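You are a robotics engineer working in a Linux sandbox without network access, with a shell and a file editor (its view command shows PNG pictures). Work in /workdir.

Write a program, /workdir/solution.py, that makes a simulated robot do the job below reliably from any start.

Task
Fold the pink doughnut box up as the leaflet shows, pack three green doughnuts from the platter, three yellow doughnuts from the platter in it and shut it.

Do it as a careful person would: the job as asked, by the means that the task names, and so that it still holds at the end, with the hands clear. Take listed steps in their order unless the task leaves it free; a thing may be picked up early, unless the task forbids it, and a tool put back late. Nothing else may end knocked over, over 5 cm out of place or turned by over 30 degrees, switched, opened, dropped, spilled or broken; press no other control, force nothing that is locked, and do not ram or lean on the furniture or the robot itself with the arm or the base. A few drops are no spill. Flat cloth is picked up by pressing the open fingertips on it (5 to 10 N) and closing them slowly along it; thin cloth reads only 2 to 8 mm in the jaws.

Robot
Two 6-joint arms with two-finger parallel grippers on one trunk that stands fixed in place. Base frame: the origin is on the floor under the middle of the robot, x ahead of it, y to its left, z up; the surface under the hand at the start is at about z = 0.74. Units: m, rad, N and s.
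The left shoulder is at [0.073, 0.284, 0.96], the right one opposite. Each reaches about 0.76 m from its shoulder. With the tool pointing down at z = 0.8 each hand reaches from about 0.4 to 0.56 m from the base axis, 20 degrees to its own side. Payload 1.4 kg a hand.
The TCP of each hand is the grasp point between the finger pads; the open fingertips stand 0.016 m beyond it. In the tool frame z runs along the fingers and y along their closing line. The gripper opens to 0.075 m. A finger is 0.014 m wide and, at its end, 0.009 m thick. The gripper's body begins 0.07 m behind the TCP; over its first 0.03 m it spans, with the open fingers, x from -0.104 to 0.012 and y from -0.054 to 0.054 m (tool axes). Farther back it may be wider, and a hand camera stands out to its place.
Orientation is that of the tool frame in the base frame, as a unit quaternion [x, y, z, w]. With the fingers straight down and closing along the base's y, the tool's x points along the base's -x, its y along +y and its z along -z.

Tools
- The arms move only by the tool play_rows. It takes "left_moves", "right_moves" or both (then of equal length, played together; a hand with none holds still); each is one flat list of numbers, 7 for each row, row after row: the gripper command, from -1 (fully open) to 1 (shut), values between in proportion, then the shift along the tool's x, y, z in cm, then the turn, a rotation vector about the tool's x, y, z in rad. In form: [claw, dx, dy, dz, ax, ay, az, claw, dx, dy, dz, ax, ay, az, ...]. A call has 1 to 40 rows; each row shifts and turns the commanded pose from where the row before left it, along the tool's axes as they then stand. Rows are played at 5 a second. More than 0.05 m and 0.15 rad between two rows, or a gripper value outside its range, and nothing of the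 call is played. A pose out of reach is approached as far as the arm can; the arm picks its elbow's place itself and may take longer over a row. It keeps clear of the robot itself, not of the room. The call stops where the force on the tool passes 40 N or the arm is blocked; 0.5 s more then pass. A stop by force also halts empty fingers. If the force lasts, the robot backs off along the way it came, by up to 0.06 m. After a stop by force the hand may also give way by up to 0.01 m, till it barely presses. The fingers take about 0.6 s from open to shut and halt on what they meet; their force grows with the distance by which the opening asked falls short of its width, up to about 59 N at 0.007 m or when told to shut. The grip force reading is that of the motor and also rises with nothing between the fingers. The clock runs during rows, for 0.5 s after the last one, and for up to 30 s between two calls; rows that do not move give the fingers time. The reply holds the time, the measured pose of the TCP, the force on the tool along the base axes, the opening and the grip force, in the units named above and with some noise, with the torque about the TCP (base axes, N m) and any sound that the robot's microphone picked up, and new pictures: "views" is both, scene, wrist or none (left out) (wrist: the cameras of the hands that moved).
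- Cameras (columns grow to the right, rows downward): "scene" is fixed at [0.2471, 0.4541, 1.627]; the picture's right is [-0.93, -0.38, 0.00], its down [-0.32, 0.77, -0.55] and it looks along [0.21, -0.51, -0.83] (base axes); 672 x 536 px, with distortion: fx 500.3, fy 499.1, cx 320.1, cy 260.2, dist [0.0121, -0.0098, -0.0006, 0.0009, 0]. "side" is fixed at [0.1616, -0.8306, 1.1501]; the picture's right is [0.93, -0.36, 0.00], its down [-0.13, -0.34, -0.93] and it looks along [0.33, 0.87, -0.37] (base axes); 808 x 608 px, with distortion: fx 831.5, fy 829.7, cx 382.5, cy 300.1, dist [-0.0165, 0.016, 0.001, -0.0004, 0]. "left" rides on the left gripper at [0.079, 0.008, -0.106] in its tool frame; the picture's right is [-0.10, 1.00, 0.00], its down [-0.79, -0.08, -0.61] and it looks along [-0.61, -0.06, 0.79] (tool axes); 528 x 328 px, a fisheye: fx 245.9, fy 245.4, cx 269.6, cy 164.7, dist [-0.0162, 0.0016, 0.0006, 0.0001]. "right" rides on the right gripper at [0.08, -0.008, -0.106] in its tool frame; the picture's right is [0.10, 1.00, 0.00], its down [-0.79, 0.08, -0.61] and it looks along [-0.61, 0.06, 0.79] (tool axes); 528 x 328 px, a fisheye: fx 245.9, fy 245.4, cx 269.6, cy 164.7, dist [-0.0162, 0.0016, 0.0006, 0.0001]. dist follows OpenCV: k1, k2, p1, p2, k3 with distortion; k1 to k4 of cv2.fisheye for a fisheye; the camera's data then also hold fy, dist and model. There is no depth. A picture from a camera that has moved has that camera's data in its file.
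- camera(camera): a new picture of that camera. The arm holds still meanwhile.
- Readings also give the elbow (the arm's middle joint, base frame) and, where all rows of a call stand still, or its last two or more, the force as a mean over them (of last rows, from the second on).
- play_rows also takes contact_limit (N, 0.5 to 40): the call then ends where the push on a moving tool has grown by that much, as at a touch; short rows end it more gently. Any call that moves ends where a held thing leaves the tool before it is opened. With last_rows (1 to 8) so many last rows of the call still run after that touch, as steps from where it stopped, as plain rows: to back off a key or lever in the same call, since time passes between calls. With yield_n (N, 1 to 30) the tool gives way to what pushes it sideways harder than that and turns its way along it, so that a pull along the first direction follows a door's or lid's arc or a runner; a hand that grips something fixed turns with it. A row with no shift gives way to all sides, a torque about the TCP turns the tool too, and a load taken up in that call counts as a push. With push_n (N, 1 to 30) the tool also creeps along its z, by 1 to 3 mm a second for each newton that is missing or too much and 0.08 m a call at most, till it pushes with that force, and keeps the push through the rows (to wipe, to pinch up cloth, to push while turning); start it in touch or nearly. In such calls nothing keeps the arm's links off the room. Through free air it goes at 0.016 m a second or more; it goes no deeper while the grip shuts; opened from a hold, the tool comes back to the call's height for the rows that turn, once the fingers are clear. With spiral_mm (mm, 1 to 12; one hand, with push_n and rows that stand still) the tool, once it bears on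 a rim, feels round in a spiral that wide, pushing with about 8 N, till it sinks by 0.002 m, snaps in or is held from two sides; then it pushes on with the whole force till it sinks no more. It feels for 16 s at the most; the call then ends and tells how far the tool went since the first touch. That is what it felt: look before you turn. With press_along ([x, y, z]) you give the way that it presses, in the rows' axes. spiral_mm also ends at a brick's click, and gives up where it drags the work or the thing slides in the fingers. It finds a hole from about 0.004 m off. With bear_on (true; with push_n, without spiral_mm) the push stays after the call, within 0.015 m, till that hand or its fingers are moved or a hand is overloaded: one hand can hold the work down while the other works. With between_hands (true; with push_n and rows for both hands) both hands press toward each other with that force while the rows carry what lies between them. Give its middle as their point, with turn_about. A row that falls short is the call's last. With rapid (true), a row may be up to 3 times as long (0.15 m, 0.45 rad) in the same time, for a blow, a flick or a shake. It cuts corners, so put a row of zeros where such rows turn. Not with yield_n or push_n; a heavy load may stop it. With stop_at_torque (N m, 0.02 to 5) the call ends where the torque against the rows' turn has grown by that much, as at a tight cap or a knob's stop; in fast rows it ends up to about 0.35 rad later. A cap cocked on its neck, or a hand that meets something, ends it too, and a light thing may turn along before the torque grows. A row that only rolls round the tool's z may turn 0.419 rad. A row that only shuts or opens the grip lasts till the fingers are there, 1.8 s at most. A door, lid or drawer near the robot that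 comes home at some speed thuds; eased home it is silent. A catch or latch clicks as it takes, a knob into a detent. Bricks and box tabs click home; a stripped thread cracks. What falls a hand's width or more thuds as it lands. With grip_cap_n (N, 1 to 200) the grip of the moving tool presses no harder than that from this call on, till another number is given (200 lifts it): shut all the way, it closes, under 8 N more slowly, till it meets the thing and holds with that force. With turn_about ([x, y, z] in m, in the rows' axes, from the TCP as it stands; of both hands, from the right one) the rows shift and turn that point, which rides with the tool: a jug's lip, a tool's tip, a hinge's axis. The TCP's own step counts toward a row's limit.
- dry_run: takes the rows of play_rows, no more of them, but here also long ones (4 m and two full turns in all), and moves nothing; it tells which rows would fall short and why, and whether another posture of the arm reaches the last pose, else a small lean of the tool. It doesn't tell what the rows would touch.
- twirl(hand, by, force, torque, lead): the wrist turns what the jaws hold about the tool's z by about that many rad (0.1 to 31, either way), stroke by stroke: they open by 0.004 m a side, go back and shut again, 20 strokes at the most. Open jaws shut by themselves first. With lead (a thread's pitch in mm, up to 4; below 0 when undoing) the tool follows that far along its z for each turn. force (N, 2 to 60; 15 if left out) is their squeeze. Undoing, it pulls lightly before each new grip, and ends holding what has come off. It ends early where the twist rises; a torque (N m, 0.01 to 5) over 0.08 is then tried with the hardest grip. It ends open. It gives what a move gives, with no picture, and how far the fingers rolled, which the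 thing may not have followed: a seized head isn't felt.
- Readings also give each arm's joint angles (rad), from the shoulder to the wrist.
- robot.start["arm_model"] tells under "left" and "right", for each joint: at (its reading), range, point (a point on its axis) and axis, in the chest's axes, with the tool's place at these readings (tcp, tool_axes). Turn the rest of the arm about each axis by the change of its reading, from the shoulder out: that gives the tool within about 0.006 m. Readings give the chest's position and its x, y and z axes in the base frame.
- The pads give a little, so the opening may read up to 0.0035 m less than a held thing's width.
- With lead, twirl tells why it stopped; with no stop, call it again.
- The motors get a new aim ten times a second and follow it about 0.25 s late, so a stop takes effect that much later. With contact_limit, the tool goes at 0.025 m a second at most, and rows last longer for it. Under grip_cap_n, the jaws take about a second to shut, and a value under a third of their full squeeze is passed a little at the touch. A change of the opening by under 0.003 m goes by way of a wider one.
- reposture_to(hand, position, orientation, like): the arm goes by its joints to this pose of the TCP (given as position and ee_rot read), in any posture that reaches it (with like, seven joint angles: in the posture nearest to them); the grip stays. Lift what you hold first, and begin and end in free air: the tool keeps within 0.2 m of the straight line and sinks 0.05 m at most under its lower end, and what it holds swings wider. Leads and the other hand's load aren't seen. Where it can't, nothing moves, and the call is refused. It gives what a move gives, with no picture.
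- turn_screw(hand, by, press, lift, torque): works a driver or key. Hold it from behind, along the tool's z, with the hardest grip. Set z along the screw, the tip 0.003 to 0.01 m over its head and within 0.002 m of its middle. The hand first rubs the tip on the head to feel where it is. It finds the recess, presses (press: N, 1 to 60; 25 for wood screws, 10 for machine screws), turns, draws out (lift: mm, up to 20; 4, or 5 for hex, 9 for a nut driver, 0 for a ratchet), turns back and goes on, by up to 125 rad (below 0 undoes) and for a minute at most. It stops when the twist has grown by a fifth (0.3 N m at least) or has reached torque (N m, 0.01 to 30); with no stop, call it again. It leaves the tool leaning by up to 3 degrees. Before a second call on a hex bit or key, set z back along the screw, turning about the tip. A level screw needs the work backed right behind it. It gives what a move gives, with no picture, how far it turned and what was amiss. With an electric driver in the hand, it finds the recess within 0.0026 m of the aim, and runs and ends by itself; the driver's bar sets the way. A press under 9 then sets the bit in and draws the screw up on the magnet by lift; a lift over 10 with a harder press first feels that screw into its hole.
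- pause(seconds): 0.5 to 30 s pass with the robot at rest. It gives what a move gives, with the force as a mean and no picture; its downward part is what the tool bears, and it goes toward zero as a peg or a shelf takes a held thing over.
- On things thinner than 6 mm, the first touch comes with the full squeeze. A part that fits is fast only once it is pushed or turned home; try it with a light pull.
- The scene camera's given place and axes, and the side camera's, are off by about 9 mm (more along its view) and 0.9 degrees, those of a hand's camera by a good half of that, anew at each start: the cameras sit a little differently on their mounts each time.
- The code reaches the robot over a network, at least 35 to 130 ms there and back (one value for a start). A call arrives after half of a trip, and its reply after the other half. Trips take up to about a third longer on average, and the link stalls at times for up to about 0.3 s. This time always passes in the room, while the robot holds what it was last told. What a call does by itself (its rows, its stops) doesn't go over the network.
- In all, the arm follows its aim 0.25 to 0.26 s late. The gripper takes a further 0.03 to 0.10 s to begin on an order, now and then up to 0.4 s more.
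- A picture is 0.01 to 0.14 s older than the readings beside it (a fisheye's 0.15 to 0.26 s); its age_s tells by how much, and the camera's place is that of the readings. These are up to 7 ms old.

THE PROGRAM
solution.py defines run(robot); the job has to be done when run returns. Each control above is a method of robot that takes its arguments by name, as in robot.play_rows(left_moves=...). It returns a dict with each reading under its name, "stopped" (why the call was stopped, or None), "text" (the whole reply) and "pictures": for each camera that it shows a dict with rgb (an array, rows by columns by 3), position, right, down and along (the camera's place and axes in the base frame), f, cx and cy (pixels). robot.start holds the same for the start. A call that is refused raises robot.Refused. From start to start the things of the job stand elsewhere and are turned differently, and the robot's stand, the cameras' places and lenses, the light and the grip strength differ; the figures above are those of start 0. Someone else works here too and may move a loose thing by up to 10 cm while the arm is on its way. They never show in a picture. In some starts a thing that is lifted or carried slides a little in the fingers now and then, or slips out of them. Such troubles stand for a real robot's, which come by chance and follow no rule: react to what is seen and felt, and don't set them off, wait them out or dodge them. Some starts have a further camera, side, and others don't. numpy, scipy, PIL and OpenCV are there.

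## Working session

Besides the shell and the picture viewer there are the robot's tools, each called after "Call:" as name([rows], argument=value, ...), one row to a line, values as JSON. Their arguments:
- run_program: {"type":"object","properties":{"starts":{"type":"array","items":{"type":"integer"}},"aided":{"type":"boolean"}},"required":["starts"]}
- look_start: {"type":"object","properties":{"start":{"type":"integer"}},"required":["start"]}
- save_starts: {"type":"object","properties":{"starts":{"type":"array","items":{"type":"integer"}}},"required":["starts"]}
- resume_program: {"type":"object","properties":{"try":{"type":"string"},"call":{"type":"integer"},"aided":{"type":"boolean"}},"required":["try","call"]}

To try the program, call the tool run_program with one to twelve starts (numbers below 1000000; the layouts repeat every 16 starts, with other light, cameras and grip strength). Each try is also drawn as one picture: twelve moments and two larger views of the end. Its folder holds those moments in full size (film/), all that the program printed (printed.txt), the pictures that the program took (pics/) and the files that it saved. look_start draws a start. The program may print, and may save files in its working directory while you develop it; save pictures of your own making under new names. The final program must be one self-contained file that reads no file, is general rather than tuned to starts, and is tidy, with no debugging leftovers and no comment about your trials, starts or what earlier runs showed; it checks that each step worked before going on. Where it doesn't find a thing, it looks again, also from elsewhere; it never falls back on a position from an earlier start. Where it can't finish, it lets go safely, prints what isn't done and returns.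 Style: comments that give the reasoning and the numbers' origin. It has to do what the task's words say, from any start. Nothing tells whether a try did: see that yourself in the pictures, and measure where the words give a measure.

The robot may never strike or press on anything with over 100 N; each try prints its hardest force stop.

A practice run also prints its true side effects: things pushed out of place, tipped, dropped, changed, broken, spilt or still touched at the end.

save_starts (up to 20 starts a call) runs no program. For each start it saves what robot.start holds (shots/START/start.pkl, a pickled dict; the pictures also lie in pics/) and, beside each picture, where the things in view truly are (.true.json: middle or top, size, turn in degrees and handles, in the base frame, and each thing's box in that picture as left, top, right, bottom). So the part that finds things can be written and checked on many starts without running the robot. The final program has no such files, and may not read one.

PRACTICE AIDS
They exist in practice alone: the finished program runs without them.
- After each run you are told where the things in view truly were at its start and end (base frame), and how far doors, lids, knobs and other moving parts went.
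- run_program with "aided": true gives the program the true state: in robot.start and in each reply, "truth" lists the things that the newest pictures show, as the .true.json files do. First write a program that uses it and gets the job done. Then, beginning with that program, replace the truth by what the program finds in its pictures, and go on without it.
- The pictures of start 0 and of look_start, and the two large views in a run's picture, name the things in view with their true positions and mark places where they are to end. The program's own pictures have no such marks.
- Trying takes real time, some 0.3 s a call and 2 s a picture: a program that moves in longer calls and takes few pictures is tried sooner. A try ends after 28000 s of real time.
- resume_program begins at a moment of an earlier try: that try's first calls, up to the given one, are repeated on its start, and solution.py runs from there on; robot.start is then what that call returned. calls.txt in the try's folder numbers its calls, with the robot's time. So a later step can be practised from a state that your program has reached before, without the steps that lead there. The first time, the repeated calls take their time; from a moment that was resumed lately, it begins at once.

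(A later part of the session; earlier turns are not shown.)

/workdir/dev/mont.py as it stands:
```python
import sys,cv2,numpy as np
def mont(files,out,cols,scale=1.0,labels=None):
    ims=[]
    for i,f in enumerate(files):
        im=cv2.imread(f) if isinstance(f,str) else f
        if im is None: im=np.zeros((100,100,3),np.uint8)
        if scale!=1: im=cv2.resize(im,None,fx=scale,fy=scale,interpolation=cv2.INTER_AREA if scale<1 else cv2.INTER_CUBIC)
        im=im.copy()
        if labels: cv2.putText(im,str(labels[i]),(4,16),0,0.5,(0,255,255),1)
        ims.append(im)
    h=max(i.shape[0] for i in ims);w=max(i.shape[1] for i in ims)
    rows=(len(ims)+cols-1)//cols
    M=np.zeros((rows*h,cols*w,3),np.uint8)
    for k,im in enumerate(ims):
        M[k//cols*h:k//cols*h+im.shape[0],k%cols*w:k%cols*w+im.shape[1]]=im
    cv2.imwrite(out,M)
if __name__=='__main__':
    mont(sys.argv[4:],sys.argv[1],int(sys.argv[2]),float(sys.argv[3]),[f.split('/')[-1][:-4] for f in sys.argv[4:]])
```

```bash
cd /workdir; cat src/h_tray.py
```

```text
# ----------------------------------------------------------------------------- ears and walls

def pin(rig, arm, spot, lean, yaw, towards, push=(0, 0, 0)):
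    """Hold the bottom down at that spot with the shut fingers and 13 N. Returns the steps that lift them again."""
    def plan():
        box = rig.box
        R, p = hand_down(box.yaw + yaw, lean, box.yaw + towards), apply(box.T, (*spot, CARD + 0.001 + 0.009 * sin(lean)))
        return [Step(placed(p - 0.11 * R[:, 2], R), 0), Step(placed(p + 0.006 * UP, R))] + [
            Step(placed(p, R), None, force, p) for force in (-6 * UP, -9 * UP, box.T[:3, :3] @ push - 13 * UP)]

    rig.approach(arm, plan()[0])
    steps = plan()
    rig.move(arm, steps[1:])
    return steps[2::-1]


def behind_front(box, x, y, z, lean, push=0.0):
    """The right hand's shut fingers, leaning in over the platter, with their tips' leading edge at that point of the box."""
    R = hand_down(box.yaw, lean, box.yaw + 90)
    return Step(placed(apply(box.T, (x, y, z)), R, (0, 0.0085, 0.015)), 0, push * box.T[:3, 1])


def brace(rig, x):
    """Set the right hand's fingers against the front wall, so that the box can't slide or spin that way.
    Returns the steps that take them away."""
    rig.approach(rig.right, behind_front(rig.box, x, -0.11, 0.09, 35))
    rig.move(rig.right, [behind_front(rig.box, x, y, 0.042, 35) for y in (-0.095, -0.0835)])
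    return [behind_front(rig.box, x, -0.1, 0.045, 35), behind_front(rig.box, x, -0.15, 0.11, 35)]


def twist_steps(box, name, side, top, lean, sink=0.0):
    """Grip an ear from above and turn it about its upright crease, while its side leans by `lean`.
    The hand presses down and inwards, so that the table's friction keeps the box from turning along."""
    panel = PANELS[name]
    sx, sy = np.sign(panel.hinge[0]), panel.out[1]
    start, stands, rest = max(-8, box.angle[name]), box.angle[panel.parent], kept(top) + 4

    def step(angle, lean, ask, force=0.0, lift=0.0, inside=0.055):
        frame = box.copy(angles={name: angle, panel.parent: lean}).frames()[name]
        p = apply(frame, (sx * (0.132 + lift - sink), sy * 0.117, CARD / 2))
        y, z = side * frame[:3, 2], -sx * frame[:3, 0]
        return Step(placed(p, np.array([np.cross(y, z), y, z]).T), ask, -force * UP, apply(box.T, (sx * 0.106, sy * (0.079 - inside), 0)))

    wide = 0.035 + 0.05 * sin(start - box.angle[name])
    take = [step(start, stands, wide, lift=0.058), step(start, stands, wide), step(start, stands, 0)]
    turn = [step(start, lean, 0, 4)] + [step(a, lean, 0, 8) for a in np.linspace(start, top, max(3, int((top - start) / 6.3)))]
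    away = [step(rest + (top - rest) * f, lean, 0, 2.4 + 4 * f, inside=0.055 * f * f) for f in np.linspace(1, 0, 10)[1:]]
    away += [step(rest, stands, 0), step(rest, stands, 0.025), step(rest, stands, 0.025, lift=0.063)]
    return take, turn, away


def twist(rig, name, top, prop=None):
    """`prop` is where along the front wall the right hand braces the box meanwhile."""
    arm = rig.left

    def plan(side, **more):
        return twist_steps(rig.box, name, side, top, lean, **more)

    # A side that leans outwards presses its ear's foot on the blank less, and suits the wrist on the far side.
    for lean in (88,) if "back" in name else (79, 82, 85) if "far" in name else (83,):
        side, margin = arm.choose((1, -1), lambda side: plan(side)[0][1:2] + plan(side)[1][::-5][::-1])
        if margin > 0.06:
            break
    if margin < -0.005:
        raise Failed(f"the {name} is out of reach")
    rig.approach(arm, plan(side)[0][0])
    take, _, _ = plan(side)
    box = rig.box
    free = None if prop is None else brace(rig, prop)
    rig.box = box
    if rig.move(arm, take, rest=3) and arm.holds_card():
        _, turn, away = plan(side, sink=(inv(take[-1].T) @ arm.pose())[2, 3])
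        rig.withdraw(arm, away, rig.move(arm, turn, pace=0.02, rest=24))
        rig.box.angle[name] = kept(top)
    else:
        rig.let_go(arm)
    rig.look(arm, {name: (-30, 100)})
    if free:
        rig.move(rig.right, free)


def tilt_steps(box, side, top):
    """Take the tray by its near front ear and rock it forwards, so that the table bends the front wall up."""
    c, near = Crease(box, "front wall", 0, side), Crease(box, "near side")
    p, foot = apply(box.T, (-0.075, -0.079, 0.0265)), c.point(0, -CARD / 2)
    under = p - UP * (p[2] - foot[2])

    def step(angle, ask, force=0.0, moment=0.0, lift=0.0):
        T = turn_about(foot, c.axis, -np.radians(angle)) @ placed(p + lift * UP, c.hand(0))
        return Step(T, ask, -force * UP, under + c.out * moment / max(force, 1))

    take = [step(0, 0.04, lift=0.061), step(0, 0.04), step(0, 0)]
    rock = [step(a, 0, 7, 0.47 * min(1, a / YIELD)) for a in np.linspace(0, top, 2 + int(top / 4))]
    away = [step(a, 0, 3.5, 0.47 * np.interp(a, (kept(top), top), (0.1, 0.6))) for a in np.linspace(top, 0, 8)[1:]]
    # A side rests anywhere within some 10 degrees: leave this one upright.
    upright = turn_about(near.origin, near.axis, np.radians(9)) @ take[-1].T
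    away += [step(0, 0, lift=0.002), Step(upright, 0, -4 * UP, p), Step(upright, 0, -4 * UP, p), Step(upright, 0.025),
             step(0, 0.025, lift=0.061)]
    return take, rock, away


def tilt(rig, top=55):
    arm = rig.left
    side = pick(arm, (1, -1), lambda side: tilt_steps(rig.box, side, top)[1][::7])
    rig.approach(arm, tilt_steps(rig.box, side, top)[0][0])
    take, rock, away = tilt_steps(rig.box, side, top)
    if rig.move(arm, take, rest=3) and arm.holds_card():
        rig.withdraw(arm, away, rig.move(arm, rock, pace=0.02, rest=15))
        rig.box.angle["front wall"] = kept(top)
    else:
        rig.let_go(arm)
    rig.look(arm, {"front wall": (0, 45)})


ROLLED = {"front wall": 90, "wall top": 80, "inner wall": 100}
SPRUNG = {"front wall": 52, "wall top": 54, "inner wall": 60}  # what the creases keep if the tabs don't hold


def inner_end(c, pitch, p, roll, width, inward=0.0, down=0.0, back=0.0):
    """The middle of the inner finger's end is at p and pushes so."""
    T = placed(p, c.hand(roll), (0, -c.side * (width / 2 + 0.0045), 0.0115))
    return Step(pitched(T, p, pitch) @ pose((0, 0, -back)), width, -inward * c.out - down * c.up, p)


def over_steps(c, pitch):
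    """One finger pushes the front wall upright, and its flap on over the ears, which are the fulcrum."""
    def wall(angle, width, push=0.0, off=0.0, back=0.0):
        roll = np.interp(angle, (45, 85), (-22, -10))
        p = c.turned(angle, 0.101, -CARD / 2) + (0.005 + off - 0.009 * sin(22 + roll)) * c.out - 0.007 * c.up
        return inner_end(c, pitch, p, roll, width, push, 0.3 * push, back)

    up = [wall(c.angle, 0, off=0.012, back=0.06), wall(c.angle, 0, off=0.012)]
    up += [wall(a, 0 if a < 72 else 0.06, np.interp(a, (c.angle, 60, 90), (0, 4, 4.2))) for a in np.linspace(c.angle, 90, 12)]
    # The finger's end is round, 6 mm in radius. It slips unless its force stays within 20 degrees of the flap's normal.
    over = []
    for a in np.linspace(0, 91, 14):
        p = c.point(np.interp(a, (60, 90), (-0.002, 0.003)) - 0.045 * sin(a) + 0.0062 * cos(a), 0.049 + 0.045 * cos(a) + 0.0062 * sin(a))
        way, force = a + np.interp(a, (60, 75), (8, 18)), 8.9 * np.interp(a, (0, 25, 70, 90), (0.5, 1, 1.05, 1.1))
        over.append(inner_end(c, pitch, p, np.interp(a, (0, 90), (-10, -20)), 0.06, force * cos(way), force * sin(way)))
    return [up, over[:7], over[7:11], over[11:]]


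def again_steps(c, pitch):
    """The outer finger pushes a wall that has sprung back upright again, while the inner one passes over its flap."""
    def wall(angle, width, push=0.0, off=0.0, back=0.0):
        p = c.turned(angle, 0.038, -CARD / 2 - off)
        T = pitched(c.by_outer(p, np.interp(angle, (50, 90), (-38, -25)), width), p, pitch) @ pose((0, 0, -back))
        return Step(T, width, push * unit(c.turned(angle, 0.038) - p), p)

    return [[wall(50, OPEN, off=0.01, back=0.06), wall(50, OPEN, off=0.01)]
            + [wall(a, OPEN, (a - 50) / 6) for a in range(50, 91, 5)] + [wall(90, 0.05, 4)]]


def down_steps(c, pitch):
    """The jaws close, with the outer finger outside the wall, as the inner one presses the flap down."""
    steps = []
    for a in np.linspace(8, 66, 9):
        run = 0.039 * cos(a) + 0.0062 * sin(a)
        p = c.point(np.interp(a, (8, 30, 60, 85), (-0.006, -0.004, -0.004, -0.007)) - run, 0.0485 - 0.039 * sin(a) + 0.0062 * cos(a))
        roll = np.interp(a, (8, 55), (-20, 0))
        width = (0.0085 + run) / cos(roll) - 0.0045 + np.interp(a, (8, 25), (0.004, -0.0005))
        steps.append(inner_end(c, pitch, p, roll, width, np.interp(a, (8, 30, 60), (-3, -2, 3)), np.interp(a, (8, 20, 40, 85), (11, 12, 9, 3))))
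        if len(steps) > 1 and abs(width - steps[-2].width) < 0.0032:
            steps[-1].width = steps[-2].width
    return [steps[:2], steps[2:], [astride(c, pitch, 0.024, 0.01, inwards=0.008), astride(c, pitch, 0.011, 0.008)]]


def astride(c, pitch, width, z, down=0.0, inwards=0.0):
    """The jaws on both sides of the doubled wall, with the tips at the height z."""
    p = c.point(-0.0035 - inwards, z)
    return Step(pitched(placed(p, c.hand(0)), p, pitch), width, -down * c.up, p)


def latch(rig, c, pitch, clicks):
    """The tabs now stand on the bottom, and drop into their slots only where the doubled wall is 9.5 to 10.5 mm thick.
    So squeeze it to about that low down, then drag its inner half down with a light grip; a little tighter each round."""
    arm, strokes = rig.right, []
    for low, high in ((0.0092, 0.009), (0.0086, 0.0085), (0.008, 0.009), (0.0074, 0.008)):
        strokes += [[astride(c, pitch, 0.014, 0.007), astride(c, pitch, low, 0.007)],
                    [astride(c, pitch, 0.016, 0.007), astride(c, pitch, 0.016, 0.023), astride(c, pitch, high, 0.023)],
                    [astride(c, pitch, high, z, down) for z, down in ((0.023, 10), (0.016, 16), (0.008, 18))]]
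    for stroke in strokes:
        if rig.clicks < clicks:
            rig.squeeze(arm, stroke, rest=5)
    z = max(0.012, arm.tips()[2] - rig.box.z)
    if not rig.squeeze(arm, [astride(c, pitch, None, z), astride(c, pitch, 0.03, z), astride(c, pitch, 0.03, 0.12)], pace=0.02):
        rig.let_go(arm)


def roll(rig, clicks):
    """Roll the front wall over the ears; `clicks` will have been heard once its tabs are home."""
    arm = rig.right
    first = again_steps if rig.box.angle["wall top"] > 30 else over_steps

    def plan(side, pitch):
        c = Crease(rig.box, "front wall", 0, side)
        return first(c, pitch) + down_steps(c, pitch)

    side, pitch = pick(arm, [(side, pitch) for side in (1, -1) for pitch in (0, 10, -10)], lambda option: sum(plan(*option), [])[1::6])
    free = pin(rig, rig.left, (0, 0.05), 35, -90, -90, push=(0, -3, 0))
    try:
        rig.approach(arm, plan(side, pitch)[0][0])
        # The pauses between the parts let the arm, which trails its rows, and the creases catch up.
        parts = plan(side, pitch)
        while parts and rig.squeeze(arm, parts[0], rest=1):
            parts.pop(0)
    finally:
        rig.move(rig.left, free)
    if len(parts) < 2:
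        latch(rig, Crease(rig.box, "front wall", 0, side), pitch, clicks)
    else:
        rig.let_go(arm)
    rig.park(arm)
    # Once its flap is creased, the wall either stands doubled or has sprung back; its own angle tells which.
    creased = len(parts) < 6
    if creased:
        rig.box.angle.update(ROLLED)
    rig.goto(rig.left, rig.lookout(rig.left, apply(rig.box.T, (0, -0.06, 0))), picture=True)
    rig.look(rig.left, {"front wall": (20, 92)})
    if creased and rig.box.angle["front wall"] < 80:
        rig.box.angle.update(SPRUNG)


def seat(rig):
    """Press on the doubled wall, so that the tabs go right home."""
    def plan():
        R, p = hand_down(rig.box.yaw, 10, rig.box.yaw + 90), apply(rig.box.T, (0, -0.079, 0.0525))
        return [Step(placed(p + 0.05 * UP, R), 0), Step(placed(p + 0.005 * UP, R)), Step(placed(p, R), None, -12 * UP, p)]

    rig.approach(rig.right, plan()[0])
    steps = plan()
    rig.move(rig.right, steps[1:], rest=5)
    rig.withdraw(rig.right, steps[1::-1])


# ----------------------------------------------------------------------------- back wall and lid

def lift_steps(box, top):
    """Take the lid by its standing flap and swing it up, keeping it taut: the crease farthest from the hand yields."""
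    def step(angle, ask, force=0.0, pull=0.0, lift=0.0):
        c = Crease(box.copy(angles={"back wall": angle}), "lid flap", 0.03)
        T = turn_about(c.origin, c.axis, np.radians(-3 * angle / top)) @ placed(c.point(0, 0.018 + lift), c.hand(0))
        return Step(T, ask, force * c.up + pull * c.out, c.origin)

    start, rest = box.angle["back wall"], kept(top)
    return ([step(start, 0.04, lift=0.06), step(start, 0.04), step(start, 0)],
            [step(a, 0, 2.1 * min(1, (a - start) / YIELD), 5) for a in np.linspace(start, top, 10)],
            [step(rest + 8, 0, 1, 3), step(rest, 0), step(rest, 0.04), step(rest, 0.04, lift=0.06)])


def lift_back(rig):
    arm = rig.left
    rig.approach(arm, lift_steps(rig.box, 52)[0][0])
    take, swing, away = lift_steps(rig.box, 52)
    if rig.move(arm, take, rest=3) and arm.holds_card():
        rig.withdraw(arm, away, rig.move(arm, swing, rest=20))
        rig.box.angle["back wall"] = 17
    else:
        rig.let_go(arm)
    rig.look(arm, {"back wall": (0, 35)}, drift=0.003)


def shove(box, wall, lid, depth, moment=0.0, off=0.0, lift=0.0):
    """The shut fingers' flank, set upright, pushes level against the lid's end from behind; the tips are `depth` below it."""
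    end = Crease(box.copy(angles={"back wall": wall, "lid": lid}), "lid flap").point(0.0015, -0.0015)
    y = box.T[:3, 1]
    T = placed(end + (lift - depth) * UP + off * y, Crease(box, "back wall").hand(-22), (0, -0.009, 0.015))
    return Step(T, 0, -moment / (end[2] - box.z) * y, end)


def raise_back(rig):
    """Push the back wall upright and hold it there; it then keeps about half of that."""
    arm, box, start = rig.left, rig.box, rig.box.angle["back wall"]
    rig.goto(arm, shove(box, start, 0, 0.026, off=0.02, lift=0.09))
    steps = [shove(box, start, 0, 0.026, off=0.02)]
    steps += [shove(box, a, 0, np.interp(a, (16, 60), (0.026, 0.018)), np.interp(a, (start, start + 30), (0, 0.42)))
              for a in np.linspace(start, 90, 12)]
    done = rig.move(arm, steps + [shove(box, 90, 10, 0.018, 0.4)], rest=25)
    away = [shove(box, a, 0, 0.018, np.interp(a, (55, 90), (0, 0.15))) for a in (85, 70, 55, 45)]
    rig.withdraw(arm, away + [shove(box, 45, 0, 0.018, lift=0.09)], done)
    rig.box.angle["back wall"] = 45
    rig.look(arm, {"back wall": (0, 65)}, drift=0.004)


def on_lid(box, lid, moment, drag=0.0, lift=0.0):
    """The shut fingers' tips push on the lid well short of its end, where they can't buckle it, with the back wall upright."""
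    c = Crease(box.copy(angles={"back wall": 90, "lid": lid}), "lid flap")
    short = np.interp(lid, (0, 35), (0.022, 0.036))
    p = c.point(-short, -0.0015)
    T = placed(p + lift * UP, Crease(box, "back wall").hand(-22), (0, np.interp(lid, (63, 73), (-0.008, 0.008)), 0.0155))
    return Step(T, 0, moment / (0.152 - short) * (c.up - drag * c.out), p)


def shut(rig):
    """The left hand brings back wall and lid over while the right one holds the box, then tucks the flap in behind the wall."""
    left, right = rig.left, rig.right
    free = brace(rig, 0)
    box, wall = rig.box, rig.box.angle["back wall"]
    if wall < 75:
        lid = 0 if box.angle["lid"] < 12 else min(box.angle["lid"], 25)
        begin = [shove(box, wall - 5, lid, 0.03, off=0.02, lift=lift) for lift in (0.1, 0)]
        begin += [shove(box, a, lid, 0.022, np.interp(a, (wall, 90), (0, 0.2))) for a in np.linspace(wall, 90, 5)]
    else:
        lid = min(box.angle["lid"], 60) - 8
        begin = [on_lid(box, lid, 0, lift=lift) for lift in (0.1, 0)]

    def over(first, last):
        return [on_lid(box, a, np.interp(a, (0, 14), (0.15, 0.42)), 0.5 * (a < 42)) for a in range(first, last + 1, 4) if a > lid]

    def play(arm, steps, rest):
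        # A wing or the flap that has landed on a wall keeps the hand back by more than its usual centimetre.
        return not steps or rig.move(arm, steps, rest=rest) and np.linalg.norm(arm.pose()[:3, 3] - steps[-1].T[:3, 3]) < 0.022

    strokes = ((left, begin[1:], 1), (left, over(4, 20), 1), (left, over(24, 40), 1), (left, over(44, 56), 1),
               (right, [behind_front(box, 0, y, z, 45) for y, z in ((-0.1, 0.045), (-0.105, 0.08))], 0),
               (left, over(60, 68), 10),
               (right, [behind_front(box, 0, -0.075, 0.078, 45, 1), behind_front(box, 0, -0.064, 0.076, 45, 3)], 3),
               (left, [on_lid(box, a, 0.42) for a in (72, 76, 80)], 3),
               (right, [behind_front(box, 0, y, z, 45) for y, z in ((-0.09, 0.08), (-0.16, 0.12))], 0),
               (left, [on_lid(box, 85, 0.42), on_lid(box, 90, 0.5), on_lid(box, 90, 1.1, -0.2)], 50))
    if rig.goto(left, begin[0]) and all(play(*stroke) for stroke in strokes):
        rig.move(left, [on_lid(box, 90, 0.5), on_lid(box, 90, 0), on_lid(box, 90, 0, lift=0.01)])
        rig.withdraw(left, [on_lid(box, 90, 0, lift=0.14)])
    else:
        rig.move(right, free[1:])
        back = [Step(step.T) for step in (begin + over(4, 88))[::-1]]
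        rig.withdraw(left, back, finished=False)
    rig.box.angle.update({"back wall": 90, "lid": 90})
```

```bash
cd /workdir; cat src/i_pack.py; cat dev/dbg.py; grep -n "DONE\|FAILED" runs/093_start257/log.txt; wc -l runs/093_start257/log.txt
```

```text
# ----------------------------------------------------------------------------- packing
# Two rows of three, clear of the wings and the flap that come down along the walls. The corners come first:
# they are the hardest to get the fingers into.

SLOTS = [(0.065, 0.035), (-0.065, 0.035), (0.065, -0.031), (-0.065, -0.031), (0, 0.035), (0, -0.031)]
WANTED = {"green": 3, "yellow": 3}
GRIP = (0, 0, 0.009)  # of the tool, at a doughnut's middle: the pads then hold it at its widest


def over_doughnut(place, R, lift, width=None):
    return Step(placed(place + lift * UP, R, GRIP), width)


def packed(rig):
    """The doughnuts that lie inside the walls."""
    return [d for d in rig.doughnuts if (np.abs(apply(inv(rig.box.T), d.place)[:2]) < (0.109, 0.075)).all()]


def missing(rig, among):
    return {colour: count - sum(d.colour == colour for d in among) for colour, count in WANTED.items()}


def survey(rig):
    """Look for the doughnuts to the right of the box, and farther afield till all are found."""
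    def attempt(k):
        arm, x, y = spots[k]
        rig.park(rig.left if arm is rig.right else rig.right)
        rig.goto(arm, rig.lookout(arm, np.array([x, y, 0]), 60 if arm is rig.right else -60, 0.21), picture=True)
        rig.see_doughnuts(rig.view(arm))

    x, y = rig.box.place[:2]
    u, v = (x - 0.02, y - 0.34) if rig.room.platter is None else rig.room.platter[:2, 3]
    spots = [(rig.right, u, v + shift) for shift in (-0.06, 0.05, 0.16, -0.17)] + [(rig.left, x, y + shift) for shift in (0, -0.1, 0.1)]
    until(lambda: max(missing(rig, rig.doughnuts).values()) <= 0, attempt, len(spots), "not all doughnuts were found")


def holds(rig, arm, place, width, pitch, others):
    """The best way to stand round a doughnut at that place with the hand so pitched: (clearance, orientation) or None."""
    hand, ways = hand_points(width), []
    for yaw in range(-180, 180, 15):
        T = placed(place, hand_down(yaw, pitch, yaw), GRIP)
        # The robot keeps the wrist, 0.16 m behind the fingers, 0.225 m or more before its body's axis.
        if apply(T, (0, 0, -0.16))[0] > 0.225 and all(gap(T, other) > 0.05 for other in rig.failed_grips):
            points = apply(T, hand)
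            # A finger on the other side of the rim would grip the platter too.
            rim = rig.room.inside_rim(points[points[:, 2] < place[2] + 0.004]) * np.sign(rig.room.inside_rim(place))
            gaps = [rig.box.clearance(points[points[:, 2] > place[2]]).min(), rim.min()]
            ways.append((min(gaps + [d.clearance(points).min() for d in others]), T[:3, :3]))
    for clearance, R in sorted(ways, key=lambda way: -way[0])[:14]:
        if arm.margin([over_doughnut(place, R, lift) for lift in (0, 0.075)]) > 0.04:
            return clearance, R
    return None


def free_slot(rig, others):
    """The first slot that is not taken, shifted a little away from doughnuts that crowd it."""
    grid = np.stack(np.meshgrid(np.linspace(-0.07, 0.07, 71), np.linspace(-0.034, 0.042, 39), [MIDDLE]), -1).reshape(-1, 3)
    room = np.min([np.linalg.norm(apply(rig.box.T, grid) - d.place, axis=1) for d in others] + [np.ones(len(grid))], axis=0)
    for allowed in (0.012, 1):
        for slot in SLOTS:
            off = np.linalg.norm(grid[:, :2] - slot, axis=1) + 10 * np.maximum(0, 0.06 - room)
            if off.min() < allowed and room[off.argmin()] > 0.055:
                return grid[off.argmin()]
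    return None


def plan_move(rig):
    """Which arm takes which doughnut to which slot, with what pitch and orientation of the hand at its place."""
    inside = packed(rig)
    lacking = missing(rig, inside)
    loose = [d for d in rig.doughnuts if d not in inside and lacking[d.colour] > 0]
    slot = free_slot(rig, inside)
    if slot is None:
        # One lies across two slots: put that right first.
        loose = [max(inside, key=lambda d: np.linalg.norm(apply(inv(rig.box.T), d.place)[:2] - SLOTS, axis=1).min())]
        slot = free_slot(rig, [d for d in inside if d not in loose])
    # The hand must lean alike at both ends, or the doughnut would be set down askew.
    plans = []
    for arm in (rig.right, rig.left):
        for pitch in (0, 10, 20, 30):
            there = holds(rig, arm, apply(rig.box.T, slot), 0.064, pitch, [d for d in inside if d not in loose])
            for d in sorted(loose, key=lambda d: -np.linalg.norm(d.place - arm.points[0])) if there else ():
                here = holds(rig, arm, d.place, 0.07, pitch, [other for other in rig.doughnuts if other is not d])
                if here:
                    plans.append((min(here[0], there[0], 0.004) - pitch * 1e-5, arm, d, slot, pitch, here[1]))
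                    if here[0] > 0.002:
                        break
        # The left arm is calibrated less well over the platter, so it only stands in.
        if plans and max(plan[0] for plan in plans) > -0.008:
            break
    if not plans:
        raise Failed("a doughnut is out of reach")
    return max(plans, key=lambda plan: plan[0])[1:]


def pick_up(rig, arm, doughnut, R):
    """Returns the place it was taken from, or None."""
    rig.goto(arm, over_doughnut(doughnut.place, R, 0.075, 0.07), picture=True)
    rig.see_doughnuts(rig.view(arm))
    near = [d for d in rig.doughnuts if d.colour == doughnut.colour and np.linalg.norm(d.place - doughnut.place) < 0.015]
    if not near:
        raise Again
    place = near[0].place
    done = rig.move(arm, [over_doughnut(place, R, 0.03)], pace=0.02) and rig.move(arm, [over_doughnut(place, R, 0)], pace=0.008, rest=1)
    # 6 N hold it without denting it.
    if done and rig.move(arm, [over_doughnut(place, R, 0, 0)], rest=6, grip_cap_n=6) and arm.holds_doughnut():
        rig.doughnuts.remove(near[0])
        rig.move(arm, [over_doughnut(place, R, 0.075)], pace=0.02)
        return place
    rig.failed_grips.append(over_doughnut(place, R, 0).T)
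    return None


def over_slot(rig, arm, slot, pitch):
    """Carry the doughnut over its slot, wherever the box now is. Returns place and orientation, or None."""
    for _ in range(3):
        way = holds(rig, arm, apply(rig.box.T, slot), 0.064, pitch, packed(rig))
        if way is None or not arm.holds_doughnut():
            break
        with suppress(Again):
            rig.approach(arm, over_doughnut(apply(rig.box.T, slot), way[1], 0.075, 0))
            return apply(rig.box.T, slot), way[1]
    return None


def pack_one(rig):
    arm, doughnut, slot, pitch, R = plan_move(rig)
    rig.park(rig.left if arm is rig.right else rig.right)
    origin = pick_up(rig, arm, doughnut, R)
    if origin is not None:
        goal = over_slot(rig, arm, slot, pitch)
        if goal is None and arm.holds_doughnut():
            goal = origin, R
            rig.goto(arm, over_doughnut(*goal, 0.075, 0))
        if arm.holds_doughnut() and rig.move(arm, [over_doughnut(*goal, 0.06), over_doughnut(*goal, 0.025)]):
            rig.move(arm, [over_doughnut(*goal, -0.001)], pace=0.006, rest=1)
    T = arm.pose()
    rig.move(arm, [Step(T, 0.064)], rest=3, grip_cap_n=200)
    rig.move(arm, [Step(pose((0, 0, max(0.0, rig.box.z + 0.1 - T[2, 3]))) @ T)], pace=0.015, picture=True)
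    rig.see_doughnuts(rig.view(arm))


def pack(rig):
    def attempt(_):
        station = stations(rig.room)["packing"]
        if gap(rig.box.T, on_table(*station, rig.box.z)) > (0.05 if packed(rig) else 0.025):
            rig.park(rig.right)
            carry(rig, station, 0.02)
        survey(rig)
        if not done():
            pack_one(rig)

    def done():
        return max(missing(rig, packed(rig)).values()) <= 0

    until(done, attempt, 20, "not all doughnuts are in the box")


# ===== development layer =====
import pickle,os,time,traceback
np.set_printoptions(precision=3,suppress=True,linewidth=170)
NAMES={'left side':'near side','right side':'far side','left front ear':'near front ear','right front ear':'far front ear','left back ear':'near back ear','right back ear':'far back ear','left lid wing':'near wing','right lid wing':'far wing'}
FRONT=[.312,.192,.2,.16,.244,.19,.18,.2,.244,.192,.244,.148,.2,.194,.256,.3];BACK=[.692,.564,.584,.555,.624,.56,.564,.556,.612,.568,.64,.512,.572,.556,.616,.66]
OVERRIDE=True;DUMP=True;PEEK=set()
def start_no(): return int(os.getcwd().split('start')[-1])
def ini(n): return ''.join(w[0] for w in n.split()) if n!='lid' else 'lid'
def mm(v): return str((np.array(v)*1e3).round().astype(int).tolist()).replace(' ','')
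def say(*a):
    with open('log.txt','a') as f: print(*a,file=f)
def truth(reply):
    out={}
    for t in reply.get('truth',[]):
        n=t['name'].replace('pink doughnut box ','');n=NAMES.get(n,n)
        if 'now' in t: out[n]=t['now']
        if n=='pink doughnut box': out['box']=np.r_[t['centre'][:2],np.radians(t['yaw'])]
        if n in('green doughnut','yellow doughnut'): out.setdefault('nuts',[]).append((n[0],np.array(t['centre']),t['tilt']))
    return out
def force(a):
    T,points,axes=a.chain(a.q);doubt=np.array([0.5,1.2,1.2,0.08,0.08,0.07]);J=np.cross(axes,apply(T,(0,0,0.015))-points)
    return np.linalg.lstsq(J/doubt[:,None],(a.q-a.command)*STIFFNESS/doubt,rcond=None)[0]
def news(g,t):
    o=''
    for k,v in t.items():
        if k not in('box','nuts') and abs(v-g.last.get(k,0))>1.5: o+=f' {ini(k)}={v:.0f}';g.last[k]=v
    return o
def log(g,tag,a):
    B=inv(g.box.T);T=B@a.pose();D=B@a.pose(a.aim);tip=apply(T,(0,0,0.015));t=truth(g.reply)
    o=f"    {g.robot.n} {tag} {a.hand[0]}{mm(tip)} e{mm(tip-apply(D,(0,0,0.015)))} F{mm(B[:3,:3]@force(a)/1e3)} w{a.width*1e3:.1f}"
    if 'box' in t and hasattr(g,'bias'): o+=f" box{mm(t['box']+g.bias-g.box.place)}"
    if tag=='latch' and 'wall top' in t: o+=f" ask{a.asked*1e3:.1f} sq{g.reply[a.hand+'_grasp_force']:.0f} {t.get('front wall',0):.1f}/{t['wall top']:.1f}/{t.get('inner wall',0):.1f}";news(g,t)
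    say(o+news(g,t))
class Spy:
    def __init__(s,robot,n=0): s.r=robot;s.n=n;s.start=robot.start;s.Refused=robot.Refused;s.clock=0
    def __getattr__(s,k):
        f=getattr(s.r,k)
        def call(**kw):
            try: r=f(**kw)
            except s.Refused as e: say('  REFUSED',s.n,k,str(e)[:150]);raise
            s.n+=1;s.clock=r.get('clock',s.clock)
            for l in r['text'].split('\n'):
                if l and not l.startswith(('stops so','clock','left_','right_','chest','head','left joints allow','right joints allow','camera','picture','taken')): say('  TXT',s.n,l[:170 if 'reach' in l else 65].replace('the force on the tool passed its limit at','').replace('(the readings are from after','').replace('the commanded pose is now',''))
            return r
        return call
G=globals();STACK=[]
_follow=follow
def follow(view,box,loose,ranges,drift):
    g=G['RIG'];b,sh,d=_follow(view,box,loose,ranges,drift);t=truth(g.reply);o='';bad=False
    if DUMP: pickle.dump(dict(pic=dict(g.reply['pictures'][view.arm.hand],rgb=cv2.imencode('.png',view.rgb)[1]),T=view.T,place=box.place,z=box.z,angle=box.angle,loose=loose,ranges=ranges,drift=drift,truth=t,bias=getattr(g,'bias',0),hand=view.arm.hand,width=view.width,mount=view.arm.mount),open(f'look{g.robot.n:03d}.pkl','wb'))
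    if 'box' in t and hasattr(g,'bias'):
        e=b.place-t['box']-g.bias
        if np.linalg.norm(e[:2])>0.006 or abs(e[2])>0.025: o+=' off'+mm(e)
        if OVERRIDE and (np.linalg.norm(e[:2])>0.013 or abs(e[2])>0.06): b.place=t['box']+g.bias;bad=True
    for n in b.angle:
        if n in t and n not in g.locked and (abs(b.angle[n]-t[n])>(2.5 if n in ranges else 6)):
            o+=f' {ini(n)}{b.angle[n]:.0f}/{t[n]:.0f}'
            if OVERRIDE and abs(b.angle[n]-t[n])>(6 if n in ranges else 25) and not (STACK[-1:]==['roll'] and ranges): b.angle[n]=t[n];bad=True
    if o or sh<0.6 or any(d[n]>3 for n in ranges): say(f'    look {g.robot.n} {sh:.2f}'+o+''.join(f' d{ini(n)}={d[n]:.0f}' for n in ranges if d[n]>2)+(' OVERRIDE' if bad else ''))
    g.seen=getattr(g,'seen','')+news(g,t)
    return b,sh,d
def traced(name):
    f=G[name]
    def call(g,*a,**k):
        STACK.append(name);n=g.robot.n;g.seen='';o=''
        try: return f(g,*a,**k)
        except Exception as e: o=' '+type(e).__name__;raise
        finally:
            STACK.pop();who=[x for x in a if isinstance(x,str)];seen=g.seen;g.seen=''
            if g.robot.n>n: say(f"  {n} {name} {' '.join(f'{ini(x)}>{g.box.angle[x]:.0f}' for x in who)}{o} at{mm(g.box.place)}{seen}")
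    G[name]=call
for _n in('pinch','fold','slide','carry','twist','tilt','roll','seat','latch','lift_back','raise_back','shut','pack_one'): traced(_n)
_move=Rig.move
def move(g,arm,steps,pace=0.012,**k):
    peek=bool(STACK) and STACK[-1] in PEEK and 'truth' in g.robot.start
    ok=_move(g,arm,steps,pace,**k)
    if peek and k.get('rest',0)>0: g.reply=dict(g.reply,**g.robot.camera(camera=arm.hand))
    if peek and k.get('rest',0)>0 or not ok: log(g,STACK[-1] if STACK else '',arm)
    return ok
Rig.move=move
_squeeze=Rig.squeeze
def squeeze(g,arm,steps,pace=0.012,**k):
    peek=bool(STACK) and STACK[-1] in PEEK and 'truth' in g.robot.start
    ok=_squeeze(g,arm,steps,pace,**k)
    if peek and k.get('rest',0)>0: g.reply=dict(g.reply,**g.robot.camera(camera=arm.hand))
    if peek and k.get('rest',0)>0 or not ok: log(g,STACK[-1] if STACK else '',arm)
    return ok
Rig.squeeze=squeeze
_holds=Arm.holds_card
def holds_card(a):
    if not _holds(a):
        g=G['RIG'];sq=g.reply[a.hand+'_grasp_force']
        if 'truth' in g.robot.start: g.reply=dict(g.reply,**g.robot.camera(camera=a.hand))
        log(g,f'no card sq{sq:.0f}',a)
    return _holds(a)
Arm.holds_card=holds_card
_see=Rig.see_doughnuts
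def see(g,view,*a):
    _see(g,view,*a);t=truth(g.reply).get('nuts',[]);B=inv(g.box.T)
    if DUMP: pickle.dump(dict(pic=dict(g.reply['pictures'][view.arm.hand],rgb=cv2.imencode('.png',view.rgb)[1]),T=view.T,z=g.box.z,truth=t),open(f'nuts{g.robot.n:03d}.pkl','wb'))
    tb=truth(g.reply).get('box')
    say(f'    nuts {g.robot.n} {len(g.doughnuts)} in',*[d.colour[0]+mm(apply(B,d.place)[:2]) for d in packed(g)],'true',*[] if tb is None else [c+mm(p)+(f't{k}' if k>3 else '') for c,p,k in[(c,apply(inv(on_table(*tb,0.74)),p),k) for c,p,k in t] if abs(p[1])<0.08])
Rig.see_doughnuts=see
_room=Room.__init__
def room(s,views,box):
    g=G['RIG'];t=truth(g.robot.start);n=start_no()%16
    if DUMP: pickle.dump(dict(views=[dict(rgb=cv2.imencode('.png',v.rgb)[1],T=v.T,focal=v.focal,centre=v.centre,dist=v.dist,width=v.width,mount=v.arm.mount) for v in views],place=box.place,z=box.z),open('room.pkl','wb'))
    t=truth(g.reply) or t
    _room(s,views,box)
    say(f'  room {s.front:.3f}/{FRONT[n]} {s.back:.3f}/{BACK[n]} misfits',g.misfits.round(1),f'z{box.z:.4f}')
Room.__init__=room
_sight=Rig.sight
def sight(g,view):
    ok=_sight(g,view);t=truth(g.reply)
    if 'box' in t: g.bias=g.box.place-t['box']
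    return ok
Rig.sight=sight
def save(g,k):
    plain=lambda o:dict(o.__dict__)
    pickle.dump(dict(n=g.robot.n,left=plain(g.left),right=plain(g.right),box=plain(g.box),room=plain(g.room),nuts=[plain(d) for d in g.doughnuts],rest={k:v for k,v in g.__dict__.items() if k not in('left','right','box','room','doughnuts','robot','reply','sightings','all')}),open(f'state{k}.pkl','wb'))
def make(cls,d): o=cls.__new__(cls);o.__dict__.update(d);return o
def restore(robot,run,k):
    d=pickle.load(open(f'/workdir/runs/{run}/state{k}.pkl','rb'));g=make(Rig,d['rest']);g.robot=Spy(robot,d['n']);g.reply=dict(robot.start,pictures={})
    g.left,g.right,g.box,g.room,g.doughnuts=make(Arm,d['left']),make(Arm,d['right']),make(Box,d['box']),make(Room,d['room']),[make(Doughnut,x) for x in d['nuts']]
    if robot.start.get('left_joint angles'): g.left.read(robot.start);g.right.read(robot.start)
    return g
def drive(robot,first=0,last=99,run=None):
    if run is None: g=Rig(Spy(robot));g.last={}
    else:
        g=restore(robot,run,first-1);t={}
        for a in(g.left,g.right): a.adrift=True;g.resync(a)
        for cam in('scene','right','left'): t.update(truth(g.robot.camera(camera=cam)))
        if 'box' in t: g.box.place=t['box']+g.bias
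        g.box.angle.update({n:t[n] for n in g.box.angle if n in t and n not in g.locked});say('state',mm(g.box.place),{ini(n):round(t[n]) for n in g.box.angle if abs(t.get(n,0))>2})
    G['RIG']=g
    for k,(name,step) in list(enumerate(STEPS))[first:last+1]:
        try: step(g)
        except Exception as e:
            say('FAILED',k,name,repr(e),'' if isinstance(e,Failed) else traceback.format_exc()[-600:]);print('FAILED',k,repr(e));return g
        save(g,k);say(f'DONE {k} {step.__name__} call {g.robot.n} t{g.robot.clock:.0f} cpu{time.process_time():.0f}')
    g.park(g.right);g.park(g.left);print('ALL DONE');return g
_resync=Rig.resync
def resync(g,arm):
    e=gap(arm.pose(),arm.pose(arm.aim));G.setdefault('GAPS',[]).append(e)
    if e>0.012 and not arm.adrift: say(f'    gap {g.robot.n} {arm.hand} {e*1e3:.0f}',STACK)
    _resync(g,arm)
Rig.resync=resync
3:DONE 0 prepare call 16 t73 cpu21
15:DONE 1 fold_sides call 57 t230 cpu44
21:DONE 2 fold_front_ears call 71 t304 cpu58
25:DONE 3 lift_front call 79 t342 cpu63
34:DONE 4 roll_front call 103 t410 cpu72
39:DONE 5 fold_back_ears call 124 t510 cpu91
63:DONE 6 crease_lid call 211 t838 cpu163
72:DONE 7 fold_back call 240 t950 cpu183
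96:DONE 8 pack call 302 t1157 cpu243
115:FAILED 9 shutting the lid Failed('the lid does not stay shut') 
115 runs/093_start257/log.txt
```

```bash
cd /workdir; sed -n 39,115p runs/093_start257/log.txt | cut -c1-220
```

```text
DONE 5 fold_back_ears call 124 t510 cpu91
  TXT 128 stopped in row 7 (left hand): the force on the tool passed its li
    128 pinch l[-122,217,5] e[0,0,0] F[0,0,0] w58.6 box[1,-3,8]
    look 131 0.92 off[-5,4,-7] nw-6/0 dnw=3
  124 pinch nw>-6 at[390,171,-13]
    look 133 0.90 nw-6/0
  131 pinch nw>16 at[392,166,-11] nw=17
    look 145 0.91 off[-6,5,6] nw58/52
  139 fold nw>58 at[388,168,-35] nw=52
  145 fold nw>86 at[390,162,-35] nw=85
  151 carry  at[392,248,41]
    look 162 0.95 fw15/17 dfw=3
  155 pinch fw>15 at[393,248,27] fw=17
  162 fold fw>39 at[386,245,55] fw=41
  168 fold fw>86 at[386,250,68] fw=86
  174 pinch lf>2 at[385,256,59]
    look 188 0.59 lf6/17 nbe90/83 dlf=3
  181 pinch lf>6 at[385,257,51] lf=17
    look 189 0.78 lf9/17 nbe91/83
    look 195 0.61 lf14/24 nbe89/83 dlf=4
  188 pinch lf>14 at[387,244,50] lf=24
  195 fold lf>53 at[393,238,63] lf=50
  201 carry  at[377,249,3]
  205 fold lf>75 at[380,248,18] lf=75
DONE 6 crease_lid call 211 t838 cpu163
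  211 carry  at[371,151,1]
  TXT 221 stopped in row 7 (right hand): the force on the tool passed its l
    222 lift_back l[28,283,17] e[0,0,0] F[0,0,0] w2.1 box[1,-2,-7] lf=90
  219 lift_back  at[371,156,-3] lf=75
    look 235 0.72 bw17/9
  231 lift_back  at[372,160,1] bw=9
    look 239 0.65 bw46/29
  235 raise_back  at[371,161,17] bw=29
DONE 7 fold_back call 240 t950 cpu183
    nuts 242 6 in true
    look 247 0.65 bw43/29
    nuts 251 6 in y[67,38] true y[63,34,14]
  240 pack_one  at[373,161,-3] fbe=83
    nuts 253 6 in y[67,38] true y[63,34,14]
    look 258 0.66 bw43/26 nw92/84
    nuts 262 6 in g[-65,37] y[56,45] true g[-57,31,14] y[63,34,14]
  251 pack_one  at[379,168,11] bw=26
    nuts 263 6 in g[-65,37] y[56,45] true g[-57,31,14] y[63,34,14]
    look 268 0.75 lf85/75
    nuts 272 6 in g[-52,30] y[69,-25] y[69,35] true g[-57,31,14] y[63,33,14] y[61,-29,14]
  262 pack_one  at[372,169,27]
    nuts 273 6 in g[-52,30] y[69,-25] y[69,35] true g[-57,31,14] y[63,33,14] y[61,-29,14]
    look 278 0.57 bw41/26 lf85/75
    nuts 282 6 in g[-66,-23] g[-62,40] y[54,-30] y[69,35] true g[-56,37,14] g[-60,-25,14] y[63,34,14] y[62,-29,14]
  272 pack_one  at[381,167,53]
    nuts 283 6 in g[-66,-23] g[-62,40] y[54,-30] y[69,35] true g[-56,37,14] g[-60,-25,14] y[63,34,14] y[62,-29,14]
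    look 288 0.75 off[0,6,-10] bw41/26
    nuts 292 6 in g[-53,39] y[6,35] y[64,-28] y[66,35] g[-66,-23] true g[-56,37,14] g[-60,-26,14] y[63,33,14] y[61,-30,14] y[3,33,14]
  282 pack_one  at[372,168,19]
    nuts 293 6 in g[-53,39] y[6,35] y[64,-28] y[66,35] g[-66,-23] true g[-56,37,14] g[-60,-26,14] y[63,33,14] y[61,-30,14] y[3,33,14]
    nuts 302 6 in g[-54,34] g[7,-27] g[-56,-30] y[65,-32] y[6,30] y[67,32] true g[-57,37,14] g[-60,-26,14] g[3,-23,14] y[62,35,14] y[62,-28,14] y[3,34,14]
  292 pack_one  at[373,167,28]
DONE 8 pack call 302 t1157 cpu243
    look 303 0.86 lf87/75
  302 shut  at[371,156,48]
    look 314 0.43 off[0,22,28] bw90/37 lid73/30 lf88/75 dlid=3
    look 314 0.61 off[1,6,41] lid27/30 lf87/75 nw94/85
    look 315 0.77 off[-9,0,18] lf83/75
  314 shut  at[369,129,30] fs=91
    look 325 0.46 off[-3,4,36] bw93/39 lid85/30 lf84/75 fw87/76 nw93/76 dlid=2
    look 325 0.57 off[-1,4,32] lid22/30 lf81/75 fw87/76 nw91/76
    look 326 0.81 fw87/76
    look 329 0.70 fw87/76
  325 carry  at[366,148,6] fs=89 fbe=84 fbe=86
    look 330 0.55 off[-5,-5,22]
  329 shut  at[362,145,16]
    look 340 0.50 off[0,2,30] bw92/40 lid87/30 fw81/72 nw86/74 dlid=2
    look 340 0.54 lid24/30 fw80/72 nw87/74
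  340 shut  at[366,112,7]
    look 351 0.51 off[1,0,25] bw93/40 lid85/30 nw85/73 dlid=2
    look 351 0.58 off[2,1,26] nw86/73
FAILED 9 shutting the lid Failed('the lid does not stay shut') 
```

View /workdir/runs/093_start257/film.png

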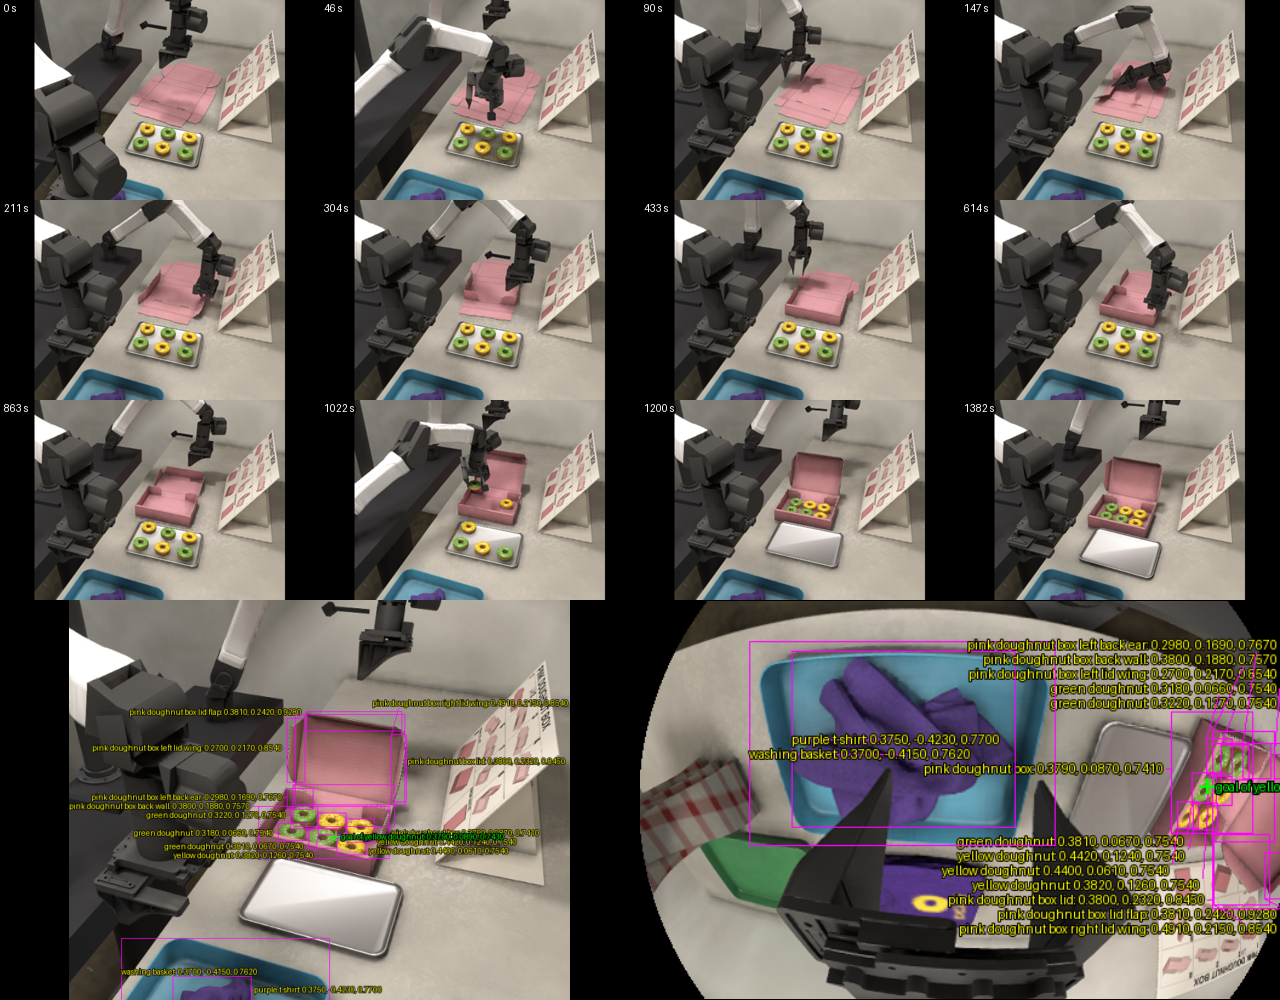

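```bash
cd /workdir; cat dev/lk.py; cat /tmp/v.py; ls runs/093_start257/ | tr '\n' ' '; sed -n 212,242p runs/093_start257/calls.txt | cut -c1-160
```

```text
"""overlay of the model on saved look pictures: lk.py file..."""
import sys,pickle,cv2,numpy as np,glob
sys.path.insert(0,'dev')
from mont import mont
exec(''.join(open(f).read() for f in sorted(glob.glob('src/[a-y]_*.py'))))
np.set_printoptions(precision=3,suppress=True,linewidth=170)
def load(f):
    d=pickle.load(open(f,'rb'));rgb=cv2.imdecode(d['pic']['rgb'],1);v=View(dict(d['pic'],rgb=rgb));v.T=d['T']
    b=Box(d['place'],d['z']);b.angle=dict(d['angle']);return d,v,b
def draw(v,b):
    im=cv2.resize(v.rgb[...,::-1].copy(),None,fx=1.5,fy=1.5);o=Outline(v,v.T,b,3)
    for u in v.project(b.edge_points()): cv2.circle(im,tuple(int(x*1.5+.25) for x in u),1,(255,128,0),-1)
    for u in o.uv: cv2.circle(im,tuple(int(x*1.5+.25) for x in u),1,(0,255,0),-1)
    return im
if __name__=='__main__':
    ims=[]
    for f in sys.argv[1:]:
        d,v,b=load(f);n,sh,db=follow(v,b,d['loose'],d['ranges'],d['drift']);print(f,round(sh,2),n.place,d['truth'].get('box'),d['bias'],{k:(round(n.angle[k]),d['truth'].get(k)) for k in {**d['loose'],**d['ranges']}},db.get('lid'))
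        ims.append(draw(v,n))
    mont(ims,'/tmp/m.png',2,1.0,[f[5:] for f in sys.argv[1:]])
import sys,pickle,cv2,numpy as np,glob,re
sys.path.insert(0,'dev')
from mont import mont
np.set_printoptions(precision=3,suppress=True,linewidth=170)
run=sys.argv[1];a,b=int(sys.argv[2]),int(sys.argv[3])
fs=sorted([f for f in glob.glob(f'runs/{run}/*.pkl') if re.search(r'(look|nuts)(\d+)',f) and a<=int(re.search(r'(look|nuts)(\d+)',f).group(2))<=b],key=lambda f:f[-7:])
ims=[];ls=[]
for f in fs:
    d=pickle.load(open(f,'rb'));ims.append(cv2.imdecode(d['pic']['rgb'],1)[...,::-1]);ls.append(f.split('/')[-1][:-4])
    t=d['truth']
    if isinstance(t,dict): print(ls[-1],d['hand'],'w',d['width'],'prior',d['place'],'true',t.get('box'),'cam',d['T'][:3,3],[(c,p) for c,p,k in t.get('nuts',[])])
    else: print(ls[-1],'cam',d['T'][:3,3],[(c,p) for c,p,k in t])
mont(ims,'/tmp/m.png',3,1.0,ls)
calls.txt film film.png log.txt look017.pkl look019.pkl look020.pkl look026.pkl look027.pkl look032.pkl look033.pkl look038.pkl look039.pkl look045.pkl look046.pkl look051.pkl look052.pkl look057.pkl look058.pkl look062.pkl look063.pkl look066.pkl look067.pkl look071.pkl look072.pkl look075.pkl look076.pkl look079.pkl look080.pkl look083.pkl look084.pkl look086.pkl look103.pkl look104.pkl look107.pkl look108.pkl look109.pkl look114.pkl look116.pkl look117.pkl look122.pkl look125.pkl look131.pkl look133.pkl look139.pkl look140.pkl look145.pkl look146.pkl look151.pkl look152.pkl look155.pkl look156.pkl look162.pkl look163.pkl look168.pkl look169.pkl look174.pkl look175.pkl look181.pkl look182.pkl look188.pkl look189.pkl look195.pkl look196.pkl look201.pkl look202.pkl look205.pkl look206.pkl look211.pkl look212.pkl look215.pkl look218.pkl look220.pkl look225.pkl look230.pkl look232.pkl look235.pkl look239.pkl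 look247.pkl look258.pkl look268.pkl look278.pkl look288.pkl look298.pkl look303.pkl look314.pkl look315.pkl look325.pkl look326.pkl look329.pkl look330.pkl look340.pkl look341.pkl look351.pkl nuts015.pkl nuts242.pkl nuts251.pkl nuts253.pkl nuts262.pkl nuts263.pkl nuts272.pkl nuts273.pkl nuts282.pkl nuts283.pkl nuts292.pkl nuts293.pkl nuts302.pkl pics printed.txt room.pkl solution.py state0.pkl state1.pkl state2.pkl state3.pkl state4.pkl state5.pkl state6.pkl state7.pkl state8.pkl 212 848.5 s play_rows
213 852.9 s play_rows
214 855.5 s play_rows
215 858.4 s play_rows
216 862.8 s play_rows
217 863.5 s reposture_to
218 867.9 s play_rows
219 873.3 s play_rows
220 875.1 s play_rows
221 879.5 s play_rows
222 880.7 s play_rows
223 882.1 s play_rows
224 884.5 s play_rows
225 884.6 s camera
226 890.4 s play_rows
227 891.2 s reposture_to
228 892.5 s play_rows
229 893.3 s reposture_to
230 895.1 s play_rows
231 899.6 s play_rows
232 901.4 s play_rows
233 905.6 s play_rows
234 914.4 s play_rows
235 918.4 s play_rows
236 922.3 s play_rows
237 931.3 s play_rows
238 937.1 s play_rows
239 942.0 s play_rows
240 950.5 s play_rows
241 970.2 s play_rows
242 976.0 s play_rows
```

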